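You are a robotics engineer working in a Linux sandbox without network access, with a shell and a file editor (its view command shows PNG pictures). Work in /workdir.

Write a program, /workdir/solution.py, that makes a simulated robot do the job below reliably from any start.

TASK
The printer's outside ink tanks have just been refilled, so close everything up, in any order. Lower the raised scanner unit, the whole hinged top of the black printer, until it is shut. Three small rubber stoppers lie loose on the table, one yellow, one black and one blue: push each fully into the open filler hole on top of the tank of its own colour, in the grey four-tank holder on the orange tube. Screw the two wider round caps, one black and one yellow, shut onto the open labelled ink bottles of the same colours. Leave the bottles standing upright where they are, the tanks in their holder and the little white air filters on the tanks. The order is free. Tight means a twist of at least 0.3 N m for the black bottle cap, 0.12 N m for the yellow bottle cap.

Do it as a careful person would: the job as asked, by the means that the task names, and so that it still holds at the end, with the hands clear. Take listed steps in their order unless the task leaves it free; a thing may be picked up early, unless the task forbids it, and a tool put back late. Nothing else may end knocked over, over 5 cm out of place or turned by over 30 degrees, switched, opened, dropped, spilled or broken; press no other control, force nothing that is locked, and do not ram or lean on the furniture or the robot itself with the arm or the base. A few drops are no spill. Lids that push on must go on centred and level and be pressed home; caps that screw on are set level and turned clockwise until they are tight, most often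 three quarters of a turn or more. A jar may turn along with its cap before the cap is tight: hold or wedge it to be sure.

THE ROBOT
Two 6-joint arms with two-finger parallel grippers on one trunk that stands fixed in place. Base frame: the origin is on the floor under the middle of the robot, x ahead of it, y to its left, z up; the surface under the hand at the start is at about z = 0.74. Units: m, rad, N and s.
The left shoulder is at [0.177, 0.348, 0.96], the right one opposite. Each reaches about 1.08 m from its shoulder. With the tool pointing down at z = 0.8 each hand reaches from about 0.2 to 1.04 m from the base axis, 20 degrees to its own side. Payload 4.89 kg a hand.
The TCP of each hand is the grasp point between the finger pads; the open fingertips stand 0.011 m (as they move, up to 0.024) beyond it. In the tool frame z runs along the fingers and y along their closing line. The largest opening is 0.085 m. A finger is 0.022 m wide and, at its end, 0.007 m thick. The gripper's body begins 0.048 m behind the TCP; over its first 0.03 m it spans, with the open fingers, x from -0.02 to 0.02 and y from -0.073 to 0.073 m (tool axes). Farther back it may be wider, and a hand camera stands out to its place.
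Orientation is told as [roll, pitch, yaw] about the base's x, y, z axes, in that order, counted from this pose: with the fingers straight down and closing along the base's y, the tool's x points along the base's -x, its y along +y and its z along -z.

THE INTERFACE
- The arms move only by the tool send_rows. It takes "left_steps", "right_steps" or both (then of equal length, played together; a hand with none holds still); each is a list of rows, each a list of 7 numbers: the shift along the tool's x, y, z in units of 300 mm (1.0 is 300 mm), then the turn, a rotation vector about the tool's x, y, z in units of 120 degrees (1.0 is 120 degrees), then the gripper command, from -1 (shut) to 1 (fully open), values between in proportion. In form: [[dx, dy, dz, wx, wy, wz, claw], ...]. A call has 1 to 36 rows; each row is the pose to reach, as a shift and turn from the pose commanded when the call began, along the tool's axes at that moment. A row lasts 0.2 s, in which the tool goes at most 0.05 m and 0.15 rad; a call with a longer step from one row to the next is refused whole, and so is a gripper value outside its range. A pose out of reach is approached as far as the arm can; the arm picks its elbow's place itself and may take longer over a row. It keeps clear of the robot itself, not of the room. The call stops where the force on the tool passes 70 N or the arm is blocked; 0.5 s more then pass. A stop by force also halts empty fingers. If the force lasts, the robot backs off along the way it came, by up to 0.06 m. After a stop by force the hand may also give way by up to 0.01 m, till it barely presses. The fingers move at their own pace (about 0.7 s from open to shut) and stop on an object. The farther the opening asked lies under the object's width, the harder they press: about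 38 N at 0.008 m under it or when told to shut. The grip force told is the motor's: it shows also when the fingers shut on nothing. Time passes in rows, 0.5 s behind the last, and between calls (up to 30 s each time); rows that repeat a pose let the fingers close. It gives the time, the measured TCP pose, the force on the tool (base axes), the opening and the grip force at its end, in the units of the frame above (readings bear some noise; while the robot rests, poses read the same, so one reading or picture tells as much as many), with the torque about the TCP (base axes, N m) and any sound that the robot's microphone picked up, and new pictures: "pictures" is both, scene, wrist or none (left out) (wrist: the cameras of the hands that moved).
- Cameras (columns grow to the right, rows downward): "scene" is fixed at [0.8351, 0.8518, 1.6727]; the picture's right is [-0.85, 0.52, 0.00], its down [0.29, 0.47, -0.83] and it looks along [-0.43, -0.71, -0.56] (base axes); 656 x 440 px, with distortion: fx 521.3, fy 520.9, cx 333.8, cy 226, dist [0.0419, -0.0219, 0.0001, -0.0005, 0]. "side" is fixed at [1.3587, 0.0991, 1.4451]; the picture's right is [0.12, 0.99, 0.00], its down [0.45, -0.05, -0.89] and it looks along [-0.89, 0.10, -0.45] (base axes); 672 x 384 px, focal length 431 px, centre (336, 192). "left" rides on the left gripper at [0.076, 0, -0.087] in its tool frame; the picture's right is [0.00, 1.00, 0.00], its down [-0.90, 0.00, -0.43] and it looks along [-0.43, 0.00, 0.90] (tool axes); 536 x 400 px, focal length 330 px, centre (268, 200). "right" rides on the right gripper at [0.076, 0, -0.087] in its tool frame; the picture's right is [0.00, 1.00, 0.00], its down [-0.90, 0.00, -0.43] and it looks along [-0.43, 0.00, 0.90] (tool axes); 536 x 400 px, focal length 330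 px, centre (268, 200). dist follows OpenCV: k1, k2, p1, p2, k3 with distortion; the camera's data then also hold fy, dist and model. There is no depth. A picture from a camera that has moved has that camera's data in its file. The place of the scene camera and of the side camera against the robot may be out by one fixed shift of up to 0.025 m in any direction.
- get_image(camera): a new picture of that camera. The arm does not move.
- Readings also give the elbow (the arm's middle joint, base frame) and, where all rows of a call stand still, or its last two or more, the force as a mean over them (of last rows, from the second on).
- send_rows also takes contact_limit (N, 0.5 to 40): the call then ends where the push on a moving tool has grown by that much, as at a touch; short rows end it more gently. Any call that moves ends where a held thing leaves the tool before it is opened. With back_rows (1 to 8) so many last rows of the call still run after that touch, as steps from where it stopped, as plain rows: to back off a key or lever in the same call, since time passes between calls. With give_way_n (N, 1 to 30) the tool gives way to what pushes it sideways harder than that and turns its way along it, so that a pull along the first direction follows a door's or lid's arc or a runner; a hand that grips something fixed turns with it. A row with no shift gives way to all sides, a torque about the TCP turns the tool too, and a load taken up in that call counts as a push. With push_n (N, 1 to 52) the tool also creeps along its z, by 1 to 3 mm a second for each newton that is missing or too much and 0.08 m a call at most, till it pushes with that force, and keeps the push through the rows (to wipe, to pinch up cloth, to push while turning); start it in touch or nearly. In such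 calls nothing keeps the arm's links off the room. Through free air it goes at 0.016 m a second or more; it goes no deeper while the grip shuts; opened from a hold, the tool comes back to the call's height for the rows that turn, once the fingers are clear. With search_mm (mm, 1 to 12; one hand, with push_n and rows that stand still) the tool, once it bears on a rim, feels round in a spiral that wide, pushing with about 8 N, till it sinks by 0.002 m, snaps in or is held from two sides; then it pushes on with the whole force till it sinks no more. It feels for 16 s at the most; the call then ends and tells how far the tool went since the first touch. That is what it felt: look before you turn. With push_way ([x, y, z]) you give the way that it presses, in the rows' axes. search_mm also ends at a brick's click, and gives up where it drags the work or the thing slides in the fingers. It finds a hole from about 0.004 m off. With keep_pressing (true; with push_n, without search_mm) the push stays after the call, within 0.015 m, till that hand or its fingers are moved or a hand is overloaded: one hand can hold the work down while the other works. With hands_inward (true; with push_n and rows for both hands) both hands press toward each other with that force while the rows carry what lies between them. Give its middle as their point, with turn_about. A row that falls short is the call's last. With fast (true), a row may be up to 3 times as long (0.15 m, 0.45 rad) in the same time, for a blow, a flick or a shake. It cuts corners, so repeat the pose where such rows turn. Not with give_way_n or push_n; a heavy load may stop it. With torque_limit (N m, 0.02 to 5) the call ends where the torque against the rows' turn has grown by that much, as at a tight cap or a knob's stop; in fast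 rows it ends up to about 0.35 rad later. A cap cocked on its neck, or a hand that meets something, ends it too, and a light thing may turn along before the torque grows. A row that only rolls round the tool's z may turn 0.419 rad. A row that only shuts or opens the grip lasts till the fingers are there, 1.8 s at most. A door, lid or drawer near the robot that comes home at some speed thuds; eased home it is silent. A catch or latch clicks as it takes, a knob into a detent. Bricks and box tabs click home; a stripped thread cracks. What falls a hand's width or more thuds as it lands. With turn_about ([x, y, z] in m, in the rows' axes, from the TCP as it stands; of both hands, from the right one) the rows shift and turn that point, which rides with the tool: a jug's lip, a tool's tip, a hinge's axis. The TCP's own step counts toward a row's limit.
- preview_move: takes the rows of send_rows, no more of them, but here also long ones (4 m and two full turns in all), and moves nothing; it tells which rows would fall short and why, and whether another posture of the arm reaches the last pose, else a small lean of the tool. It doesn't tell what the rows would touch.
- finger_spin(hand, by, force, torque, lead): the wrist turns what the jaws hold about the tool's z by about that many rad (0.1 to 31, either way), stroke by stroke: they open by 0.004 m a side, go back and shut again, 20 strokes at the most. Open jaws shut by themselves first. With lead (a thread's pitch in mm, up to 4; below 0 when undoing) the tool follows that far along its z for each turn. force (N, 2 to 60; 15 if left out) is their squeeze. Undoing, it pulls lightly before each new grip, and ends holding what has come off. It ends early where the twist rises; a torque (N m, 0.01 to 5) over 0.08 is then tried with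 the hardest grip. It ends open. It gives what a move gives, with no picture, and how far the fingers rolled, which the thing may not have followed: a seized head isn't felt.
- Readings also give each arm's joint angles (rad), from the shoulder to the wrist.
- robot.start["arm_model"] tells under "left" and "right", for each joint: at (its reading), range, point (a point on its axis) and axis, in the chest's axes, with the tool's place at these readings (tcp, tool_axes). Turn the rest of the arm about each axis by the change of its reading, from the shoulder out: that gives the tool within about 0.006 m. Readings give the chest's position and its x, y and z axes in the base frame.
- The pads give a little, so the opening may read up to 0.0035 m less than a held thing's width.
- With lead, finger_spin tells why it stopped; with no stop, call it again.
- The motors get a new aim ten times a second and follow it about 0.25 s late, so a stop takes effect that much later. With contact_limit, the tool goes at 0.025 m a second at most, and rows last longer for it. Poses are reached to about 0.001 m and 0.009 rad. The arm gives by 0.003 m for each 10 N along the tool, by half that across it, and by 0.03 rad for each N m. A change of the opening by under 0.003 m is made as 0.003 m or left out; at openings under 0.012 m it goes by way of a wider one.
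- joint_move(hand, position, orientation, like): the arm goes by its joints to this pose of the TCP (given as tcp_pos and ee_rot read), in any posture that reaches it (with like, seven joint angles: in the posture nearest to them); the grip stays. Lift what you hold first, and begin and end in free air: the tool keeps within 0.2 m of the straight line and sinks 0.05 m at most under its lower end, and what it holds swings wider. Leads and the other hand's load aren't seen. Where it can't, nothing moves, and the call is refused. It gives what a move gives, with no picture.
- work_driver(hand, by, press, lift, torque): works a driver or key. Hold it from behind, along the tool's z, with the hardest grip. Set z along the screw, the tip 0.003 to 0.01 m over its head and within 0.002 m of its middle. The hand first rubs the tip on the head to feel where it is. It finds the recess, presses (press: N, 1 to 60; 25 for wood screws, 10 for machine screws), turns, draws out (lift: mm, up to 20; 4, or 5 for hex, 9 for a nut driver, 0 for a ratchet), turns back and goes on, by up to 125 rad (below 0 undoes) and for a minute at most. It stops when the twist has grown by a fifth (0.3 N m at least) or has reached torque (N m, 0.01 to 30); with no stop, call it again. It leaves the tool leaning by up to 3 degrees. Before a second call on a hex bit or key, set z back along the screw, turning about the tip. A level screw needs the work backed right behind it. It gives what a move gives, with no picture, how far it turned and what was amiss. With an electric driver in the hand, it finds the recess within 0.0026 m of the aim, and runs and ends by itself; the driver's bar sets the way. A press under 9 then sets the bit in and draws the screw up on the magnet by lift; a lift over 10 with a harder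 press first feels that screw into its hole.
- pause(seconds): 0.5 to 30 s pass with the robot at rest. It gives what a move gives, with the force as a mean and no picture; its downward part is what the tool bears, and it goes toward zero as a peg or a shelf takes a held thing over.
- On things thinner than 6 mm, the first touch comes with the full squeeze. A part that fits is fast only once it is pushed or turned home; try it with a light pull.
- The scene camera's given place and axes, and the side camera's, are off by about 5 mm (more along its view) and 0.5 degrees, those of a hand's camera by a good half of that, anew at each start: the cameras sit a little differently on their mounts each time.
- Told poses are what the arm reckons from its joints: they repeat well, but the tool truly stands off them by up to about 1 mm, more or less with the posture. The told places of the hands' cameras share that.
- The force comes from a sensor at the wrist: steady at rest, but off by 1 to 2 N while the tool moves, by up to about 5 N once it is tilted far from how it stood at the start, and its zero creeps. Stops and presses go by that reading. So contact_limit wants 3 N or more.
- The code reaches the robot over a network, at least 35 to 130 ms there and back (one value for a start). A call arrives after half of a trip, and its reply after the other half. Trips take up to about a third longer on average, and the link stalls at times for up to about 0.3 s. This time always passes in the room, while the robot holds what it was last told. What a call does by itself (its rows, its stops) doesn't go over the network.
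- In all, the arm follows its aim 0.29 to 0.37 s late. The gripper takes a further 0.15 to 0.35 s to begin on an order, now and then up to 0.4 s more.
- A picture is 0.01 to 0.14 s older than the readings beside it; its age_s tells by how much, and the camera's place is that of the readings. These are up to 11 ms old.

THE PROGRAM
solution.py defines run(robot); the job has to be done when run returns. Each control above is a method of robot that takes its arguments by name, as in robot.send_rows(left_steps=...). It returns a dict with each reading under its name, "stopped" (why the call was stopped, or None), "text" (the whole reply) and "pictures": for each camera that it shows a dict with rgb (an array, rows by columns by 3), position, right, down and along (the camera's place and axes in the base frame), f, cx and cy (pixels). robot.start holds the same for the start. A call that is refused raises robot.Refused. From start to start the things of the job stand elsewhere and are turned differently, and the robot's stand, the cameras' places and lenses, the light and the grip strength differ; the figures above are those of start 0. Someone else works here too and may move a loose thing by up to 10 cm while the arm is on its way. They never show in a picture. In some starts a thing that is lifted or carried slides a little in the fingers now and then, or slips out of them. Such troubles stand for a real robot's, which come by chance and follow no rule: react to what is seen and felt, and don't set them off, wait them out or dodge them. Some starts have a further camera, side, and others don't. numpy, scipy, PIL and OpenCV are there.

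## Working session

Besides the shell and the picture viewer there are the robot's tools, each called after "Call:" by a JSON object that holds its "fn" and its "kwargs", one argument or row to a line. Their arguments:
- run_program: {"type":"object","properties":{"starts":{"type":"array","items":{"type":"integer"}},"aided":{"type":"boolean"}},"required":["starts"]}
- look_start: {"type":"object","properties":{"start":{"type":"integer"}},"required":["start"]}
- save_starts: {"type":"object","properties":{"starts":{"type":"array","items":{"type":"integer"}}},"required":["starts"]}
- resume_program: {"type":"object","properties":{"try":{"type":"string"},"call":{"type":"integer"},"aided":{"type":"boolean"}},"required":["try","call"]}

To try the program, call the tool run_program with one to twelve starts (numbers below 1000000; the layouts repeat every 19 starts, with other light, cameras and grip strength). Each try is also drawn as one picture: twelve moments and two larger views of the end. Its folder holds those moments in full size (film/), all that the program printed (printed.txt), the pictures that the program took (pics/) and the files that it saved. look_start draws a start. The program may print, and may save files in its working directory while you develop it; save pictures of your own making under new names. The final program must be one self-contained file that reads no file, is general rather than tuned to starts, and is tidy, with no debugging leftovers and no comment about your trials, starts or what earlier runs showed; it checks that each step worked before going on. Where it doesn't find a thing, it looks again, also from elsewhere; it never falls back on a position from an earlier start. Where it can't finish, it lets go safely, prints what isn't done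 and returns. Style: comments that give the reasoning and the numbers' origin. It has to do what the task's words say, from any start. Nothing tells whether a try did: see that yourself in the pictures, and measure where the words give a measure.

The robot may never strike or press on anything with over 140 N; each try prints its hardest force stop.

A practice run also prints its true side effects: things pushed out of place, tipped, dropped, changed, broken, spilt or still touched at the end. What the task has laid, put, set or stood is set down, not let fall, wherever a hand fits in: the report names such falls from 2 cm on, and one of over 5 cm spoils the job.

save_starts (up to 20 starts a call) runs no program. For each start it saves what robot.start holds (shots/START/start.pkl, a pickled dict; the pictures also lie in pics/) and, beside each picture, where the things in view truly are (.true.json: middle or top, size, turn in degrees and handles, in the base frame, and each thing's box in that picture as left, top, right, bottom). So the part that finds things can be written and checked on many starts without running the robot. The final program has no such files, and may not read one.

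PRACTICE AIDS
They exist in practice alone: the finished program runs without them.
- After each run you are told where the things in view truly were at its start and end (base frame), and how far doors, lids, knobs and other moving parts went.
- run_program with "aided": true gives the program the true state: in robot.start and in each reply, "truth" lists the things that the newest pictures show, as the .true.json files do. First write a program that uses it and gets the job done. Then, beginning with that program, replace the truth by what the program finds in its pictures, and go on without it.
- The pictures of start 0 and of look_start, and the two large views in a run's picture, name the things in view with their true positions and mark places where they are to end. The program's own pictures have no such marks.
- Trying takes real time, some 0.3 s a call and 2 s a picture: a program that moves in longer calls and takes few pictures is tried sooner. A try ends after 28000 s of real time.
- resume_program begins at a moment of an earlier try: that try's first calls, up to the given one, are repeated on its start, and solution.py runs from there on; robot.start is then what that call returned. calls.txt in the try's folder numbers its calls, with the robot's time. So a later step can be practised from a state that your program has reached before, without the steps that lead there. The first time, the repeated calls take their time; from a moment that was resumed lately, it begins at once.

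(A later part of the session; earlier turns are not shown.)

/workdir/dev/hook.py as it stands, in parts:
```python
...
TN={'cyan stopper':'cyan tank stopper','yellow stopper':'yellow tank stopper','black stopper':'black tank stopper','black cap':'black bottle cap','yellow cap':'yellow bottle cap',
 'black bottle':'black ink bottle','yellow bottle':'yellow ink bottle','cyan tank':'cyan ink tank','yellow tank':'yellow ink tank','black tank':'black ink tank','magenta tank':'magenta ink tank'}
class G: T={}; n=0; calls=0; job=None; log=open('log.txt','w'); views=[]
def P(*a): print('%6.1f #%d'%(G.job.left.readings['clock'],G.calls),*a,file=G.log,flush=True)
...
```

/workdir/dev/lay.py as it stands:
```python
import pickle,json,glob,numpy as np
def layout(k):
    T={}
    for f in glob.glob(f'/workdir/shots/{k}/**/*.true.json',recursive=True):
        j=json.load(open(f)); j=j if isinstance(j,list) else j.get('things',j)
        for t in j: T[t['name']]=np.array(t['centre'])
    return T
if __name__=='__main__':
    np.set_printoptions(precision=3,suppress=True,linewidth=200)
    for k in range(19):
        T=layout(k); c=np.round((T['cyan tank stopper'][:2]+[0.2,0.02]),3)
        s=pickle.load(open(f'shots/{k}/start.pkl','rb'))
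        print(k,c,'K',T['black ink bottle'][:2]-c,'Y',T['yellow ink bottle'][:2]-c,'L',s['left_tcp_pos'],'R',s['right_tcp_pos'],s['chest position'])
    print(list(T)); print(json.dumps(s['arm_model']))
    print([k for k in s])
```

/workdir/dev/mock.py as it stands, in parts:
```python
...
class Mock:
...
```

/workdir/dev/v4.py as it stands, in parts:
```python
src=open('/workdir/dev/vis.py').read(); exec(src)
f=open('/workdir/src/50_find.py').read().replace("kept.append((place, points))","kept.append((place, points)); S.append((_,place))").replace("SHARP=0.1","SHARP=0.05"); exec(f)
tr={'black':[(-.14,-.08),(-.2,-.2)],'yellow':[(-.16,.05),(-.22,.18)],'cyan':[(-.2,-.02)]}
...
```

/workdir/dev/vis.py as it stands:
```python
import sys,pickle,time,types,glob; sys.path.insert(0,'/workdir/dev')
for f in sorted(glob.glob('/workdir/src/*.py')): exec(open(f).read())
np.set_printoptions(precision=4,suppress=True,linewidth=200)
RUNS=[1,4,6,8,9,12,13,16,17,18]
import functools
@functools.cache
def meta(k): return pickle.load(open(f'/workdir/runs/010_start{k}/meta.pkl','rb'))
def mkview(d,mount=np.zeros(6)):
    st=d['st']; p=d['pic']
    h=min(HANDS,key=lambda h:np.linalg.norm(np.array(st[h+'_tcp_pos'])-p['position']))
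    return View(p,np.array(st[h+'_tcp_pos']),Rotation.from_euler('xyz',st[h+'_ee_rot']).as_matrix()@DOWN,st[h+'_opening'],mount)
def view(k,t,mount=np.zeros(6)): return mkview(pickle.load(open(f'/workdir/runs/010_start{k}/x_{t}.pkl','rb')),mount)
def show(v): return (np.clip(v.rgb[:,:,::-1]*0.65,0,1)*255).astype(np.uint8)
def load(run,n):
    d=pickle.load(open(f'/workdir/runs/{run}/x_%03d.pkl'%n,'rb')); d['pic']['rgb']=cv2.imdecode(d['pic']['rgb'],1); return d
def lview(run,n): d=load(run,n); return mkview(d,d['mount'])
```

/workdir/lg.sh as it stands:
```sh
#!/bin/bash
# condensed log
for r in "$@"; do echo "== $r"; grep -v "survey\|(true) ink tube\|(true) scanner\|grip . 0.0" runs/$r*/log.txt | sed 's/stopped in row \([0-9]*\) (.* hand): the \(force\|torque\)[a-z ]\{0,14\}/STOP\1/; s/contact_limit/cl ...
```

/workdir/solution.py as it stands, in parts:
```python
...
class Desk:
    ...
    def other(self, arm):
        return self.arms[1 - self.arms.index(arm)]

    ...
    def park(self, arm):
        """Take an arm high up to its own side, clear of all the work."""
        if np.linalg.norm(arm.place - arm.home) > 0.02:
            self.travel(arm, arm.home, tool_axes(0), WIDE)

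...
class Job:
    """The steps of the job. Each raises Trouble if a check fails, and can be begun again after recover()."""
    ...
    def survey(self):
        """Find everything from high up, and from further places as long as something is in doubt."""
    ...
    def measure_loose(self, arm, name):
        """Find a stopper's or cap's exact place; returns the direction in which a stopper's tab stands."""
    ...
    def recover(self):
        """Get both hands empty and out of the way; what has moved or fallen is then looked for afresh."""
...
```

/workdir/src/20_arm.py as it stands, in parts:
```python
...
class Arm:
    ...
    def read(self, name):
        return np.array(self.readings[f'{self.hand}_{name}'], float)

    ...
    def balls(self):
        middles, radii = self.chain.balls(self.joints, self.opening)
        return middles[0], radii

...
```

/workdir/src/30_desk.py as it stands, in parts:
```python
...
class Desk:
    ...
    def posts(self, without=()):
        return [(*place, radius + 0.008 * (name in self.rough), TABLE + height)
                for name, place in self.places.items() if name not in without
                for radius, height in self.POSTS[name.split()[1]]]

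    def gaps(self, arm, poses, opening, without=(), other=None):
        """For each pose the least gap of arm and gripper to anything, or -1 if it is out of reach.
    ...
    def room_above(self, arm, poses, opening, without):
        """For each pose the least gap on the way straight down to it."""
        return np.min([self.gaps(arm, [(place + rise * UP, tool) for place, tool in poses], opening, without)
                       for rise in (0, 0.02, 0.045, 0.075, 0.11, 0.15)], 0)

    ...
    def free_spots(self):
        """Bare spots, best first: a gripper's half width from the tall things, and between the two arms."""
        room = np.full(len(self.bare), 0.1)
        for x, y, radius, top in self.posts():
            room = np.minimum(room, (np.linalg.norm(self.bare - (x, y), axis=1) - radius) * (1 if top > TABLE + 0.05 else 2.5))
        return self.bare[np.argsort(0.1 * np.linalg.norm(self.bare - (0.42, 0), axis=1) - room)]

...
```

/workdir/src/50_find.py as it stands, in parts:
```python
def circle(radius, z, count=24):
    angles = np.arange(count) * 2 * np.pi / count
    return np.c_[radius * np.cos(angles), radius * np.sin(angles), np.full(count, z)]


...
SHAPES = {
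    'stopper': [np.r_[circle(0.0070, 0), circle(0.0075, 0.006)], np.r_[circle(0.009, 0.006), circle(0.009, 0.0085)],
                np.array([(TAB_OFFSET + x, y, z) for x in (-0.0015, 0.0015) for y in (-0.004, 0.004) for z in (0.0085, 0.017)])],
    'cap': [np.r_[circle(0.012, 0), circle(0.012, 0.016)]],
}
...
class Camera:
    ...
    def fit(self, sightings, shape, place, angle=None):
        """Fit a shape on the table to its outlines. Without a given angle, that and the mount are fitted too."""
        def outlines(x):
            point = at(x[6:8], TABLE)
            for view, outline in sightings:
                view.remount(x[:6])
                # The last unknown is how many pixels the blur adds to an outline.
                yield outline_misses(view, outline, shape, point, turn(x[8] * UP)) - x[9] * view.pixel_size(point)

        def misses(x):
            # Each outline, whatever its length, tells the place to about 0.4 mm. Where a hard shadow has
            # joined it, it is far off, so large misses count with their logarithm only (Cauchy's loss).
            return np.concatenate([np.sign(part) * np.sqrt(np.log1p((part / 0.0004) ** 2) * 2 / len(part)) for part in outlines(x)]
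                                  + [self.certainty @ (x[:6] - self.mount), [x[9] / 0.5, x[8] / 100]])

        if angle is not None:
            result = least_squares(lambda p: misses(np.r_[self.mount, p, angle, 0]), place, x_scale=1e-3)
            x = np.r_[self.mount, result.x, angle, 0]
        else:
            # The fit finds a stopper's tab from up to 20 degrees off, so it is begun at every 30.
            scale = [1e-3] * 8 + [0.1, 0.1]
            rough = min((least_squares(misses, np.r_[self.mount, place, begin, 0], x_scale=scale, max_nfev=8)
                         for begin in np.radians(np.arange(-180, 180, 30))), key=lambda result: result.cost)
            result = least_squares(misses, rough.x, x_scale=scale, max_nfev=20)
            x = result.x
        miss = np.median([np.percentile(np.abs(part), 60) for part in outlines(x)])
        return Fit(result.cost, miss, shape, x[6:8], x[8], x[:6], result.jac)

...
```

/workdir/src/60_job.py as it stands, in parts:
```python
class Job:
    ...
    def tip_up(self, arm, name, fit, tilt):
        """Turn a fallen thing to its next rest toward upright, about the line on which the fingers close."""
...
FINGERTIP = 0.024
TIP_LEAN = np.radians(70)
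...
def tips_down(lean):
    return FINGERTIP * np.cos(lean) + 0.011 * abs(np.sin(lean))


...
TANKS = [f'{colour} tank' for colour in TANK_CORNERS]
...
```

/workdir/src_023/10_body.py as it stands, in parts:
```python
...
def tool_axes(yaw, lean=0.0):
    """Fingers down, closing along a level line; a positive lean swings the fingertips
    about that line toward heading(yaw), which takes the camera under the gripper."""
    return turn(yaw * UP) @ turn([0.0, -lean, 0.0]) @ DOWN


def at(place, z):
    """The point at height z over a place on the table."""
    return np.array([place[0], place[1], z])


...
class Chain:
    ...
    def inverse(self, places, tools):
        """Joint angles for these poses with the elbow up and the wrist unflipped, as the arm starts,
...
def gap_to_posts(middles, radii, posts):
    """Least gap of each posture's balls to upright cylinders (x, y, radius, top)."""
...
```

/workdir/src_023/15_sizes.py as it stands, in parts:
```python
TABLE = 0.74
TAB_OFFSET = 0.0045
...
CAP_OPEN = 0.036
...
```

View /workdir/v/a.png

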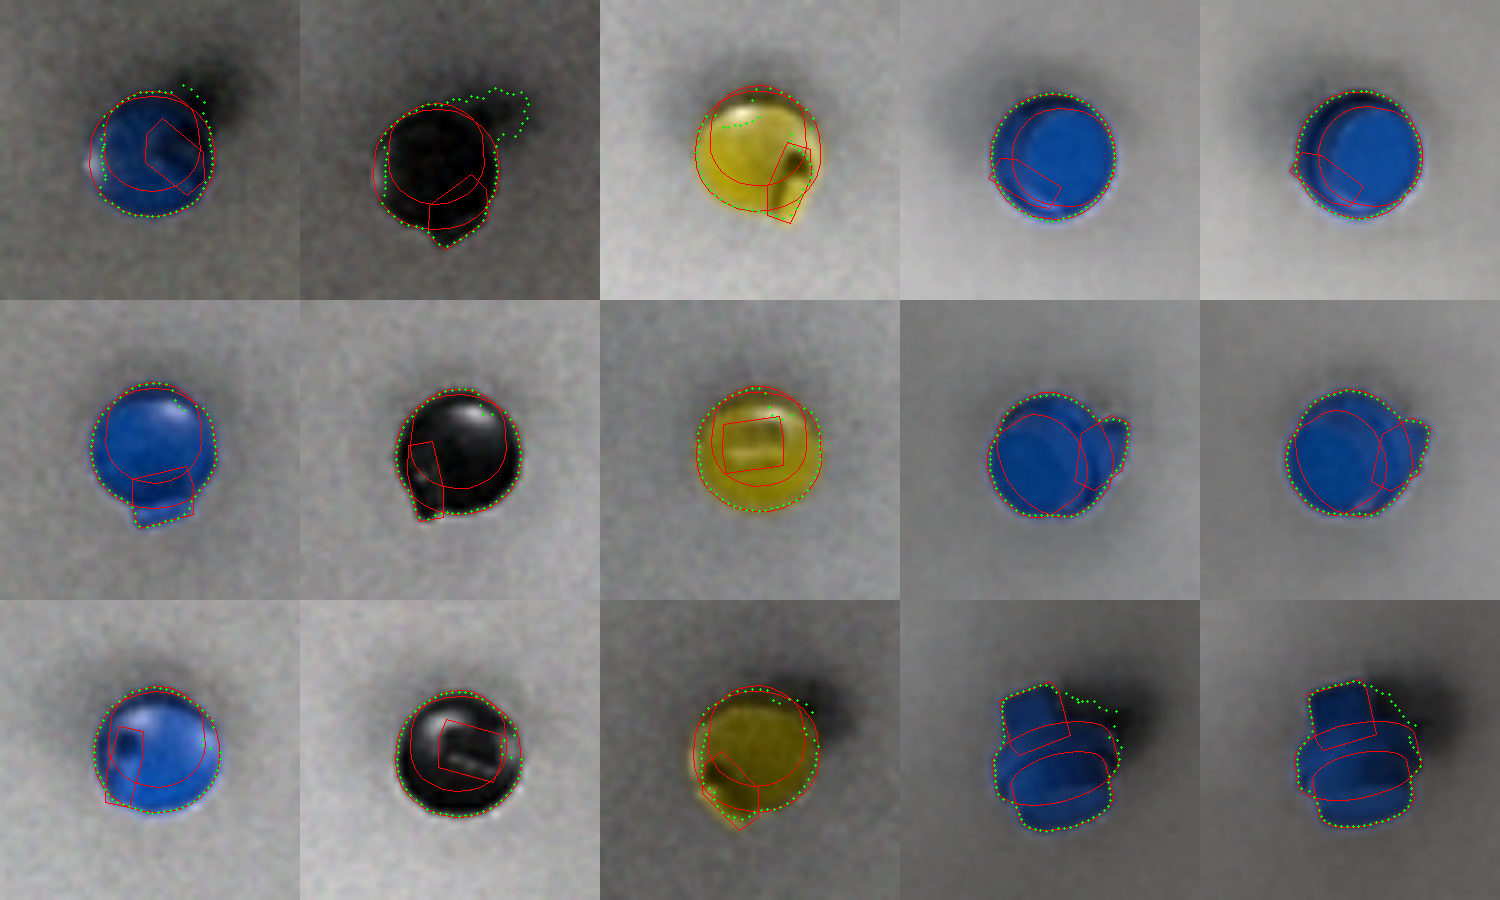

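```bash
cd /workdir && python - <<'E'
F='src/50_find.py'
s=open(F).read()
a=s.index("            # The fit finds a stopper's tab from up"); b=s.index("        miss = np.median([np.percentile")
s=s[:a]+'''            result = min(map(descend, np.radians([-135, -45, 45, 135])), key=lambda result: result.cost)
            x = result.x
'''+s[b:]
s=s.replace('''        if angle is not None:
            result = least''','''        def descend(begin):
            # A tab hidden inside the outline gives the angle no slope, so all angles are tried in between.
            x, angles = np.r_[self.mount, place, begin, 0], np.radians(np.arange(-180, 180, 10))
            for round_ in range(3):
                if round_:
                    x[8] = angles[np.argmin([(misses(np.r_[x[:8], a, x[9]]) ** 2).sum() for a in angles])]
                result = least_squares(misses, x, x_scale=[1e-3] * 8 + [0.1, 0.1], max_nfev=12)
                x = result.x
            return result

        if angle is not None:
            result = least''')
a=s.index("    'stopper': [np.r_[circle(0.0070"); b=s.index("    'cap': [np.r_")
s=s[:a]+'''    'stopper': [np.r_[circle(0.0069, 0), circle(0.0069, 0.0053)], np.r_[circle(0.0088, 0.0053), circle(0.0088, 0.0087)],
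                np.array([(TAB_OFFSET + x, y, z) for x in (-0.0017, 0.0017) for y in (-0.004, 0.004) for z in (0.0087, 0.0165)])],
'''+s[b:]
open(F,'w').write(s)
E
python dev/v10.py '023*' all | grep sto
```

```text
start19 l cya sto 6 tilt 0 miss 0.16 [ 1.  -0.6] ang -3 [2.73 5.23 7.34 8.56 8.55 9.14] 5.0s
start19 l bla sto 3 tilt 0 miss 0.19 [ 1.1 -0.9] ang -4 [2.56 3.53 5.69 5.5  5.45 5.41] 2.6s
start19 l yel sto 3 tilt 0 miss 0.44 [ 1.1 -0.7] ang 2 [3.22 3.81 5.76 5.66 5.47 5.49] 2.6s
start20 l cya sto 6 tilt 0 miss 0.17 [ 0.5 -0.4] ang -5 [2.7  5.57 7.58 9.15 8.78 9.18] 5.2s
start20 l bla sto 3 tilt 0 miss 0.14 [ 0.7 -0.3] ang -4 [2.5  3.31 5.71 5.77 5.62 5.46] 2.7s
start20 l yel sto 3 tilt 0 miss 0.37 [ 0.6 -0.6] ang -3 [2.46 3.41 4.96 5.04 4.83 4.75] 2.5s
start21 l cya sto 6 tilt 0 miss 0.22 [ 0.1 -0.4] ang -2 [ 3.84  6.23  8.63  9.89  9.83 10.35] 5.1s
start21 l bla sto 3 tilt 0 miss 0.27 [ 0.3 -0.4] ang -7 [2.49 3.18 5.31 5.31 4.77 4.9 ] 2.6s
start21 l yel sto 3 tilt 0 miss 0.34 [ 0.  -0.5] ang -4 [2.25 3.31 5.23 5.22 5.14 5.24] 2.5s
start21 l yel sto 3 tilt 0 miss 0.28 [ 0.5 -0.2]  [2.01 3.42 5.3  5.17 5.17 4.89] 2.6s
start23 l cya sto 6 tilt 0 miss 0.16 [ 0.6 -0.1] ang -2 [ 3.71  6.22  8.36 10.03  9.43  9.87] 5.0s
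start23 l bla sto 3 tilt 0 miss 0.19 [ 0.6 -0.1] ang -3 [2.69 3.81 5.89 6.06 5.93 6.01] 2.5s
start23 l yel sto 3 tilt 0 miss 0.44 [ 0.6 -0.2] ang -12 [3.22 3.6  5.78 5.76 5.47 5.52] 2.5s
start24 l cya sto 6 tilt 0 miss 0.17 [-0.1 -0.1] ang -4 [2.1  4.86 6.58 8.59 7.89 8.88] 5.1s
start24 l bla sto 3 tilt 0 miss 0.19 [-0.2 -0.2] ang -3 [2.27 3.4  5.93 5.77 5.21 5.82] 2.7s
start24 l yel sto 3 tilt 0 miss 0.35 [-0.1 -0.2] ang 2 [2.27 2.88 5.2  5.16 5.72 5.1 ] 2.7s
start24 l cya sto 3 tilt 145 miss 0.58 [-0.8 -0.1]  [3.36 1.4  5.57 5.19 4.94 5.6 ] 2.8s
start24 l cya sto 3 tilt 145 miss 0.46 [-0.5 -0.5]  [2.93 1.19 5.24 5.   4.98 5.45] 2.8s
start24 l cya sto 3 tilt 145 miss 0.51 [-1.3  0.2]  [2.99 1.29 5.4  5.04 4.98 5.54] 2.8s
start24 l cya sto 3 tilt 145 miss 0.45 [-1.2 -1. ]  [3.09 1.38 5.4  5.15 5.09 5.33] 2.8s
start25 l cya sto 4 tilt 0 miss 0.21 [0.2 0.7] ang 3 [2.11 3.76 4.8  5.84 4.93 5.93] 3.6s
start25 l cya sto 3 tilt 0 miss 0.20 [0.6 0.9]  [1.32 3.08 4.87 4.78 4.93 4.84] 2.7s
start25 l bla sto 3 tilt 0 miss 0.16 [0.1 0.7] ang -6 [2.12 3.17 5.55 5.56 5.46 5.17] 2.8s
start25 l yel sto 3 tilt 0 miss 0.30 [0.1 0.5] ang -7 [2.07 3.19 5.39 5.47 5.33 5.42] 2.7s
```

```bash
cd /workdir && cat > dev/x31.py <<'E'
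def _run(robot):
    job=Job(robot); job.survey(); desk=job.desk
    for arm,name,n in ((job.arms[1],'black cap',4),(job.left,'yellow cap',4),(job.left,'black stopper',4)):
        desk.park(desk.other(arm)); yaw=None
        for i in range(n):
            try:
                fit,tilt=job.measure_loose(arm,name)
                job.fallen.add(name); P('STATE',name,i,G.T[TN[name]])
                if 'cap' in name:
                    a=0.0 if yaw is None else yaw if tilt==0 else fit.angle+np.pi*(np.cos(fit.angle-yaw)<0)
                    fit=fit._replace(angle=a); tilt=np.pi/2
                elif i==0:
                    fit=fit._replace(angle=fit.angle+np.pi); tilt=1.25
                elif tilt==0: break
                job.tip_up(arm,name,fit,tilt)
                t=arm.aim_tool[:,1]; yaw=np.arctan2(-t[0],t[1])
            except Trouble as e:
                print(e); job.recover(); job.survey()
        job.measure_loose(arm,name); P('STATE',name,'end',G.T[TN[name]])
E
cat src/*.py dev/hook.py dev/x31.py > solution.py
```

```text
(no output)
```

Call:
{"fn": "run_program", "kwargs": {
  "starts": [0],
  "aided": true
}}

```text
start 0: the program ran to its end; ended at 420 s after 270 calls; force stops 0; side effects: none; picture: runs/028_start0/film.png
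truly, at the start (base frame, m): scanner unit middle [0.954, 0.239, 0.987], turned to 31.3 degrees (shut 0.0, open 50.0); cyan tank stopper middle [0.33, -0.05, 0.748], turned -90.0 degrees; cyan ink tank middle [0.552, -0.052, 0.782], turned -90.0 degrees; yellow tank stopper middle [0.37, 0.02, 0.748], turned -90.0 degrees; yellow ink tank middle [0.508, -0.008, 0.782], turned -90.0 degrees; black tank stopper middle [0.39, -0.11, 0.748], turned -90.0 degrees; black ink tank middle [0.507, -0.052, 0.782], turned -90.0 degrees; black ink bottle middle [0.435, -0.183, 0.801], turned -84.0 degrees; yellow ink bottle middle [0.431, 0.138, 0.801], turned -127.0 degrees; spray bottle trigger middle [0.555, 0.587, 0.965], turned to -0.0 degrees (shut 0.0, open 20.0)
truly, at the end (base frame, m): scanner unit middle [0.954, 0.239, 0.987], turned to 31.3 degrees (shut 0.0, open 50.0); cyan tank stopper middle [0.33, -0.05, 0.748], turned -90.0 degrees; cyan ink tank middle [0.552, -0.052, 0.782], turned -90.0 degrees; yellow tank stopper middle [0.37, 0.02, 0.748], turned -90.0 degrees; yellow ink tank middle [0.508, -0.008, 0.782], turned -90.0 degrees; black tank stopper middle [0.39, -0.11, 0.748], turned -90.0 degrees; black ink tank middle [0.507, -0.052, 0.782], turned -90.0 degrees; black ink bottle middle [0.435, -0.183, 0.801], turned -84.0 degrees; yellow ink bottle middle [0.431, 0.138, 0.801], turned -127.0 degrees; air filter middle [0.519, -0.042, 0.83], turned -90.0 degrees; air filter middle [0.541, -0.042, 0.83], turned -90.0 degrees; air filter middle [0.519, -0.018, 0.83], turned -90.0 degrees; air filter middle [0.541, -0.018, 0.83], turned -90.0 degrees; magenta tank stopper middle [0.552, -0.008, 0.825], turned -90.0 degrees; magenta ink tank middle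 [0.552, -0.008, 0.782], turned -90.0 degrees; ink tank holder middle [0.53, -0.03, 0.746], turned -90.0 degrees
truly, parts that move: scanner unit turns from 0 (shut) to 50 (open) degrees: 31.3 at the start, 31.3 to 31.3 on the way, 31.3 at the end; spray bottle trigger turns from 0 (shut) to 20 (open) degrees: -0 at the start, -0 to -0 on the way, -0 at the end; start key slides from 0 (shut) to 1 (open) mm: -0 at the start, -0 to -0 on the way, -0 at the end; stop key slides from 0 (shut) to 1 (open) mm: -0 at the start, -0 to -0 on the way, -0 at the end; computer power button slides from 0 (shut) to 2 (open) mm: -0 at the start, -0 to -0 on the way, -0 at the end
there is no room for the fingers at the black cap
there is no room for the fingers at the black cap
there is no room for the fingers at the black cap
there is no room for the fingers at the black cap
there is no place to put the yellow cap down
there is no place to put the yellow cap down
there is no place to put the yellow cap down
there is no place to put the yellow cap down
there is no room for the fingers at the black stopper
```

```bash
cd /workdir && ./lg.sh 028 | grep -v " fit " | cut -c1-200
```

```text
== 028
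 26.5 #17 measured right black cap [0.3305, -0.2295] err [0.5, 0.5] angle 10 tilt 0 mount [0.3, 1.7, -1.4, -1.7, 0.3, -0.5]
 26.5 #17 STATE black cap 0 {'name': 'black bottle cap', 'centre': [0.33, -0.23, 0.748], 'size': [0.024, 0.024, 0.016], 'yaw': -90.0, 'tilt': 0, 'foot_top_z': [0.74, 0.75
 26.5 #17 TIP_UP right black cap
 32.7 #23 neck 3 0.72 [1.3, 3.9]
 32.7 #23 bottle right black bottle [0.4353, -0.1821] err [0.3, 0.9]
 32.7 #23 TROUBLE there is no room for the fingers at the black cap
 32.7 #23 RECOVER
 61.0 #40 measured right black cap [0.3306, -0.2295] err [0.6, 0.5] angle 1 tilt 0 mount [0.3, 1.7, -1.4, -1.7, 0.3, -0.5]
 61.0 #40 STATE black cap 1 {'name': 'black bottle cap', 'centre': [0.33, -0.23, 0.748], 'size': [0.024, 0.024, 0.016], 'yaw': -90.0, 'tilt': 0, 'foot_top_z': [0.74, 0.75
 61.0 #40 TIP_UP right black cap
 67.8 #46 neck 3 0.71 [1.4, 1.6]
 67.8 #46 bottle right black bottle [0.4354, -0.1824] err [0.4, 0.6]
 67.8 #46 TROUBLE there is no room for the fingers at the black cap
 67.8 #46 RECOVER
 95.9 #63 measured right black cap [0.3306, -0.2293] err [0.6, 0.7] angle 0 tilt 0 mount [0.3, 1.7, -1.4, -1.7, 0.3, -0.5]
 95.9 #63 STATE black cap 2 {'name': 'black bottle cap', 'centre': [0.33, -0.23, 0.748], 'size': [0.024, 0.024, 0.016], 'yaw': -90.0, 'tilt': 0, 'foot_top_z': [0.74, 0.75
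 95.9 #63 TIP_UP right black cap
 102.3 #69 neck 3 0.71 [1.2, 2.1]
 102.3 #69 bottle right black bottle [0.4352, -0.1819] err [0.2, 1.1]
 102.3 #69 TROUBLE there is no room for the fingers at the black cap
 102.3 #69 RECOVER
 130.6 #86 measured right black cap [0.3306, -0.2293] err [0.6, 0.7] angle 0 tilt 0 mount [0.3, 1.7, -1.4, -1.7, 0.3, -0.5]
 130.6 #86 STATE black cap 3 {'name': 'black bottle cap', 'centre': [0.33, -0.23, 0.748], 'size': [0.024, 0.024, 0.016], 'yaw': -90.0, 'tilt': 0, 'foot_top_z': [0.74, 0.7
 130.6 #86 TIP_UP right black cap
 137.0 #92 neck 3 0.70 [1.4, 1.7]
 137.0 #92 bottle right black bottle [0.4354, -0.1823] err [0.4, 0.7]
 137.0 #92 TROUBLE there is no room for the fingers at the black cap
 137.0 #92 RECOVER
 165.7 #109 measured right black cap [0.3306, -0.2293] err [0.6, 0.7] angle 1 tilt 0 mount [0.3, 1.7, -1.4, -1.7, 0.3, -0.5]
 165.7 #109 STATE black cap end {'name': 'black bottle cap', 'centre': [0.33, -0.23, 0.748], 'size': [0.024, 0.024, 0.016], 'yaw': -90.0, 'tilt': 0, 'foot_top_z': [0.74, 
 180.0 #117 measured left yellow cap [0.3096, 0.1497] err [-0.4, -0.3] angle -1 tilt 0 mount [-0.8, -1.1, -1.0, 1.0, -0.8, 0.3]
 180.0 #117 STATE yellow cap 0 {'name': 'yellow bottle cap', 'centre': [0.31, 0.15, 0.748], 'size': [0.024, 0.024, 0.016], 'yaw': -90.0, 'tilt': 0, 'foot_top_z': [0.74, 0
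 180.0 #117 TIP_UP left yellow cap
 180.0 #117 PICK left yellow cap
 185.9 #121 l {'cl': 7} [0.3005 0.1487 0.7671] yaw 0.15 F [0.6 0.7 0.6] Tz 0.01 op 0.0359 
 187.1 #122 grip l 0 -> 0.0231 [0.3006 0.1486 0.7671] [0.6 0.8 0.5]
 188.6 #123 SET_DOWN left
 188.6 #123 TROUBLE there is no place to put the yellow cap down
 188.6 #123 RECOVER
 188.6 #123 SET_DOWN left
 194.2 #126 l {'cl': 6} [0.3026 0.01 0.7669] yaw 0.00 F [0.9 1.2 0.3] Tz -0.04 op 0.0231 STOP1
 216.1 #140 (true) yellow bottle cap [0.312, 0.01, 0.748] tilt 0 [0.74, 0.756]
 220.5 #144 measured left yellow cap [0.3115, 0.01] err [-0.5, -0.0] angle 2 tilt 0 mount [-0.8, -1.1, -1.0, 1.0, -0.8, 0.3]
 220.5 #144 STATE yellow cap 1 {'name': 'yellow bottle cap', 'centre': [0.312, 0.01, 0.748], 'size': [0.024, 0.024, 0.016], 'yaw': -99.0, 'tilt': 0, 'foot_top_z': [0.74, 
 220.5 #144 TIP_UP left yellow cap
 220.5 #144 PICK left yellow cap
 226.7 #148 l {'cl': 7} [0.3031 0.0099 0.767 ] yaw 0.00 F [0.5 0.9 0.4] Tz -0.02 op 0.0363 
 228.1 #149 grip l 0 -> 0.0231 [0.3031 0.0099 0.767 ] [0.7 0.8 0.3]
 229.6 #150 SET_DOWN left
 229.6 #150 TROUBLE there is no place to put the yellow cap down
 229.6 #150 RECOVER
 229.6 #150 SET_DOWN left
 234.8 #153 l {'cl': 6} [0.3133 0.0604 0.7667] yaw -0.00 F [0.5 1. 0.6] Tz -0.04 op 0.0231 STOP1
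 258.5 #168 (true) yellow bottle cap [0.322, 0.06, 0.748] tilt 0 [0.74, 0.756]
 262.8 #172 measured left yellow cap [0.3216, 0.0601] err [-0.4, 0.1] angle 8 tilt 0 mount [-0.8, -1.1, -1.0, 1.0, -0.8, 0.3]
 262.8 #172 STATE yellow cap 2 {'name': 'yellow bottle cap', 'centre': [0.322, 0.06, 0.748], 'size': [0.024, 0.024, 0.016], 'yaw': -99.0, 'tilt': 0, 'foot_top_z': [0.74, 
 262.8 #172 TIP_UP left yellow cap
 262.8 #172 PICK left yellow cap
 269.3 #176 l {'cl': 7} [0.3139 0.0599 0.7674] yaw 0.00 F [0.8 0.8 0.5] Tz -0.03 op 0.0359 
 270.6 #177 grip l 0 -> 0.0231 [0.3139 0.0599 0.7674] [0.9 0.7 0.4]
 272.0 #178 SET_DOWN left
 272.0 #178 TROUBLE there is no place to put the yellow cap down
 272.0 #178 RECOVER
 272.0 #178 SET_DOWN left
 277.4 #181 l {'cl': 6} [0.3016 0.0103 0.7675] yaw 0.00 F [0.7 1.2 0.5] Tz -0.04 op 0.0231 STOP1
 301.4 #196 (true) yellow bottle cap [0.31, 0.01, 0.748] tilt 0 [0.74, 0.756]
 305.8 #200 measured left yellow cap [0.3094, 0.0098] err [-0.6, -0.2] angle -12 tilt 0 mount [-0.8, -1.1, -1.0, 1.0, -0.8, 0.3]
 305.8 #200 STATE yellow cap 3 {'name': 'yellow bottle cap', 'centre': [0.31, 0.01, 0.748], 'size': [0.024, 0.024, 0.016], 'yaw': -99.0, 'tilt': 0, 'foot_top_z': [0.74, 0
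 305.8 #200 TIP_UP left yellow cap
 305.8 #200 PICK left yellow cap
 312.0 #204 l {'cl': 7} [0.3013 0.0102 0.7667] yaw 0.00 F [0.9 0.8 0.3] Tz -0.02 op 0.0357 
 313.5 #205 grip l 0 -> 0.0231 [0.3013 0.0101 0.7668] [0.9 0.7 0.5]
 314.9 #206 SET_DOWN left
 314.9 #206 TROUBLE there is no place to put the yellow cap down
 314.9 #206 RECOVER
 314.9 #206 SET_DOWN left
 320.2 #209 l {'cl': 6} [0.3125 0.0599 0.7669] yaw -0.00 F [1. 0.9 0.5] Tz -0.02 op 0.0231 STOP1
 344.1 #224 (true) yellow bottle cap [0.321, 0.06, 0.748] tilt 0 [0.74, 0.756]
 348.5 #228 measured left yellow cap [0.3207, 0.0599] err [-0.3, -0.1] angle -10 tilt 0 mount [-0.8, -1.1, -1.0, 1.0, -0.8, 0.3]
 348.5 #228 STATE yellow cap end {'name': 'yellow bottle cap', 'centre': [0.321, 0.06, 0.748], 'size': [0.024, 0.024, 0.016], 'yaw': -99.0, 'tilt': 0, 'foot_top_z': [0.74
 361.4 #235 measured left black stopper [0.3893, -0.1105] err [-0.7, -0.5] angle -144 tilt 0 mount [-1.7, -1.2, 1.1, 1.1, 0.7, -1.3]
 361.4 #235 STATE black stopper 0 {'name': 'black tank stopper', 'centre': [0.39, -0.11, 0.748], 'size': [0.018, 0.018, 0.017], 'yaw': -90.0, 'tilt': 0, 'foot_top_z': [0.
 361.4 #235 TIP_UP left black stopper
 368.1 #241 tanks [[0.0, -0.9], [-1.3, 0.4], [-0.7, -1.4], [-1.2, 0.2]] turn -0.000 [0.57, 0.58, 0.67, 0.52]
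 374.7 #247 neck 3 0.75 [0.1, 0.5]
 374.7 #247 bottle left black bottle [0.4341, -0.1835] err [-0.9, -0.5]
 374.7 #247 TROUBLE there is no room for the fingers at the black stopper
 374.7 #247 RECOVER
 407.1 #264 measured left black stopper [0.3893, -0.1106] err [-0.7, -0.6] angle -141 tilt 0 mount [-1.7, -1.2, 1.1, 1.1, 0.7, -1.3]
 407.1 #264 STATE black stopper 1 {'name': 'black tank stopper', 'centre': [0.39, -0.11, 0.748], 'size': [0.018, 0.018, 0.017], 'yaw': -90.0, 'tilt': 0, 'foot_top_z': [0.
 420.4 #270 measured left black stopper [0.3893, -0.1105] err [-0.7, -0.5] angle -143 tilt 0 mount [-1.7, -1.2, 1.1, 1.1, 0.7, -1.3]
 420.4 #270 STATE black stopper end {'name': 'black tank stopper', 'centre': [0.39, -0.11, 0.748], 'size': [0.018, 0.018, 0.017], 'yaw': -90.0, 'tilt': 0, 'foot_top_z': [
 420.4 #270 end; real 868 s, cpu 40 s, 101 pictures
```

```bash
cd /workdir && tail -5 dev/mock.py; cat mock.sh; cat > dev/why4.py <<'E'
import sys; sys.argv=['x']
src=open('/workdir/dev/mock.py').read().split("if __name__")[0]; exec(src)
M=Mock(0); job=Job(M); job.survey(); desk=job.desk
for arm in job.arms: desk.park(arm)
arm=job.arms[1]; desk.rough=set()
for lean in (0,0.35):
  for yaw in (0,0.3,1.57,3):
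    t=tool_axes(yaw,lean); p=at(desk.places['black cap'],TABLE+tips_down(lean)+0.001)
    q,room=arm.chain.inverse(p,t); m,r=arm.chain.balls(q,CAP_OPEN)
    print(lean,yaw,room,desk.gaps(arm,[(p,t)],CAP_OPEN,['black cap']),desk.room_above(arm,[(p,t)],CAP_OPEN,['black cap']),gap_to_posts(m,r,desk.posts(['black cap'])))
arm=job.left; lean=-TIP_LEAN
for s in desk.free_spots()[:300:30]:
    poses=[(at(s,TABLE+tips_down(lean))-FINGERTIP*t[:,2]*[1,1,0],t) for t in (tool_axes(y,lean) for y in np.radians([-90,90,-60,60,-115,115]))]
    print(s,desk.gaps(arm,poses,CAP_OPEN),desk.room_above(arm,poses,CAP_OPEN,[]))
E
python dev/why4.py
```

```text
    ks=eval(sys.argv[1]); seed=int(sys.argv[2]) if len(sys.argv)>2 else None
    for k in ks:
        M=Mock(k,None if seed is None else seed*100+k); t0=time.time(); print(k,end=': ')
        _p=print; out=[]; print=lambda *a:out.append(' '.join(map(str,a))); run(M); print=_p
        print('t %.0f pics %d cpu %.0f'%(M.t,M.pics,time.time()-t0),list(dict.fromkeys(out)),list(dict.fromkeys(M.notes)),flush=True)
export OMP_NUM_THREADS=1 OPENBLAS_NUM_THREADS=1; (python dev/mock.py "range(0,19,2)" $1 > /tmp/a.txt 2>&1 &  python dev/mock.py "range(1,19,2)" $1 > /tmp/b.txt 2>&1; wait); cat /tmp/a.txt /tmp/b.txt | cut -c1-500 | sed "s/\['All done.'\]/ok/"
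0 0 [0.235] [0.0412] [0.0412] [0.0429]
0 0.3 [0.235] [0.0412] [0.0412] [0.042]
0 1.57 [0.2348] [0.0276] [0.0276] [0.0276]
0 3 [0.2349] [0.0211] [0.0211] [0.0211]
0.35 0 [0.0544] [-1.] [-1.] [0.069]
0.35 0.3 [0.0131] [-1.] [-1.] [0.0752]
0.35 1.57 [0.1195] [-1.] [-1.] [0.0466]
0.35 3 [0.1653] [0.0125] [0.0125] [0.0125]
[ 0.38 -0.03] [-0.0098 -0.0137 -0.0406 -0.0445 -1.     -1.    ] [-0.0098 -0.0137 -0.0406 -0.0445 -1.     -1.    ]
[0.32 0.08] [-0.0201 -1.     -0.0031 -0.0176 -0.0031 -1.    ] [-0.0201 -1.     -0.0031 -0.0176 -0.0031 -1.    ]
[0.28 0.03] [-0.0031 -1.     -0.0031 -0.0044 -1.     -1.    ] [-0.0031 -1.     -0.0031 -0.0044 -1.     -1.    ]
[ 0.32 -0.12] [-0.0082 -0.0317 -0.0134 -0.0036 -1.     -1.    ] [-0.0082 -0.0317 -1.     -0.0036 -1.     -1.    ]
[ 0.27 -0.07] [-1.     -1.     -0.0031 -0.0093 -1.     -1.    ] [-1.     -1.     -0.0031 -0.0093 -1.     -1.    ]
[0.26 0.09] [-0.0031 -1.     -0.0031 -0.0031 -1.     -1.    ] [-0.0031 -1.     -0.0031 -0.0031 -1.     -1.    ]
[ 0.27 -0.14] [-1.     -1.     -0.0076 -0.008  -1.     -1.    ] [-1.    -1.    -1.    -0.008 -1.    -1.   ]
[0.33 0.21] [-0.0071 -0.0031 -0.0177 -0.0031 -1.     -1.    ] [-0.0071 -0.0031 -0.0177 -0.0031 -1.     -1.    ]
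[0.35 0.06] [-0.0074 -0.0062 -0.0031 -0.0257 -0.0042 -1.    ] [-0.0074 -1.     -0.0031 -0.0257 -0.0042 -1.    ]
[0.35 0.25] [-0.0045 -0.0031 -0.0423 -0.0031 -1.     -1.    ] [-0.0045 -0.0031 -0.0423 -0.0031 -1.     -1.    ]
```

```bash
cd /workdir && cat > dev/why4.py <<'E'
import sys; sys.argv=['x']
src=open('/workdir/dev/mock.py').read().split("if __name__")[0]; exec(src)
for k in range(19):
  M=Mock(k); job=Job(M); job.survey(); desk=job.desk
  for arm in job.arms: desk.park(arm)
  desk.rough-=set(TANKS); del desk.places['black cap']
  out=[]
  for arm in job.arms:
    for lean in np.radians([-62,-55,45]):
        spots=desk.free_spots()[:400:8]
        poses=[(at(s,TABLE+tips_down(lean))-FINGERTIP*t[:,2]*[1,1,0],t) for s in spots for t in (tool_axes(y,lean) for y in np.radians(np.arange(-120,121,20)))]
        g=desk.gaps(arm,poses,CAP_OPEN); ok=np.flatnonzero(g>0.007)
        ok=ok[desk.room_above(arm,[poses[i] for i in ok],CAP_OPEN,[])>0.007] if len(ok) else ok
        out.append('%s%3d:%3d@%2s'%(arm.hand[0],np.degrees(lean),len(ok),ok[0]//13 if len(ok) else '-'))
  print(k,*out,flush=True)
E
time python dev/why4.py
```

```text
0 l-62: 82@ 4 l-55:193@ 0 l 45:126@ 0 r-62: 91@ 2 r-55:182@ 0 r 45:129@ 0
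1 l-62:104@ 0 l-55:238@ 0 l 45:236@ 0 r-62:135@ 0 r-55:279@ 0 r 45:244@ 0
2 l-62:177@ 0 l-55:274@ 0 l 45:250@ 0 r-62:128@ 0 r-55:230@ 0 r 45:235@ 0
3 l-62: 77@ 0 l-55:159@ 0 l 45:130@ 0 r-62: 58@ 0 r-55:151@ 0 r 45:131@ 0
4 l-62: 91@ 0 l-55:157@ 0 l 45:120@ 0 r-62: 90@ 0 r-55:175@ 0 r 45:126@ 0
5 l-62:109@ 0 l-55:244@ 0 l 45:298@ 0 r-62:141@ 1 r-55:265@ 0 r 45:293@ 0
6 l-62:244@ 0 l-55:336@ 0 l 45:263@ 0 r-62:135@ 0 r-55:216@ 0 r 45:186@ 0
7 l-62:175@ 0 l-55:340@ 0 l 45:450@ 0 r-62:245@ 0 r-55:395@ 0 r 45:417@ 0
8 l-62: 86@ 5 l-55:154@ 2 l 45:157@ 0 r-62: 54@ 0 r-55:105@ 0 r 45:119@ 0
9 l-62:138@ 2 l-55:277@ 0 l 45:316@ 0 r-62:111@ 1 r-55:255@ 0 r 45:313@ 0
10 l-62: 84@ 0 l-55:200@ 0 l 45:134@ 0 r-62:133@ 0 r-55:252@ 0 r 45:186@ 0
11 l-62: 94@ 1 l-55:243@ 0 l 45:297@ 0 r-62: 87@ 0 r-55:231@ 0 r 45:305@ 0
12 l-62:164@ 0 l-55:344@ 0 l 45:445@ 0 r-62:140@ 0 r-55:325@ 0 r 45:441@ 0
13 l-62:144@ 0 l-55:254@ 0 l 45:327@ 0 r-62: 98@ 0 r-55:221@ 0 r 45:320@ 0
14 l-62: 89@ 0 l-55:218@ 0 l 45:270@ 0 r-62:135@ 0 r-55:291@ 0 r 45:272@ 0
15 l-62:111@ 0 l-55:263@ 0 l 45:309@ 0 r-62:101@ 0 r-55:254@ 0 r 45:300@ 0
16 l-62:217@ 0 l-55:327@ 0 l 45:391@ 0 r-62:104@ 0 r-55:218@ 0 r 45:336@ 0
17 l-62: 98@ 4 l-55:138@ 0 l 45: 82@ 0 r-62: 97@ 3 r-55:174@ 0 r 45:118@ 0
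18 l-62: 37@ 0 l-55: 72@ 0 l 45: 77@ 0 r-62: 27@ 0 r-55: 69@ 0 r 45: 93@ 0
real	0m55.236s
user	0m48.666s
sys	0m5.611s
```

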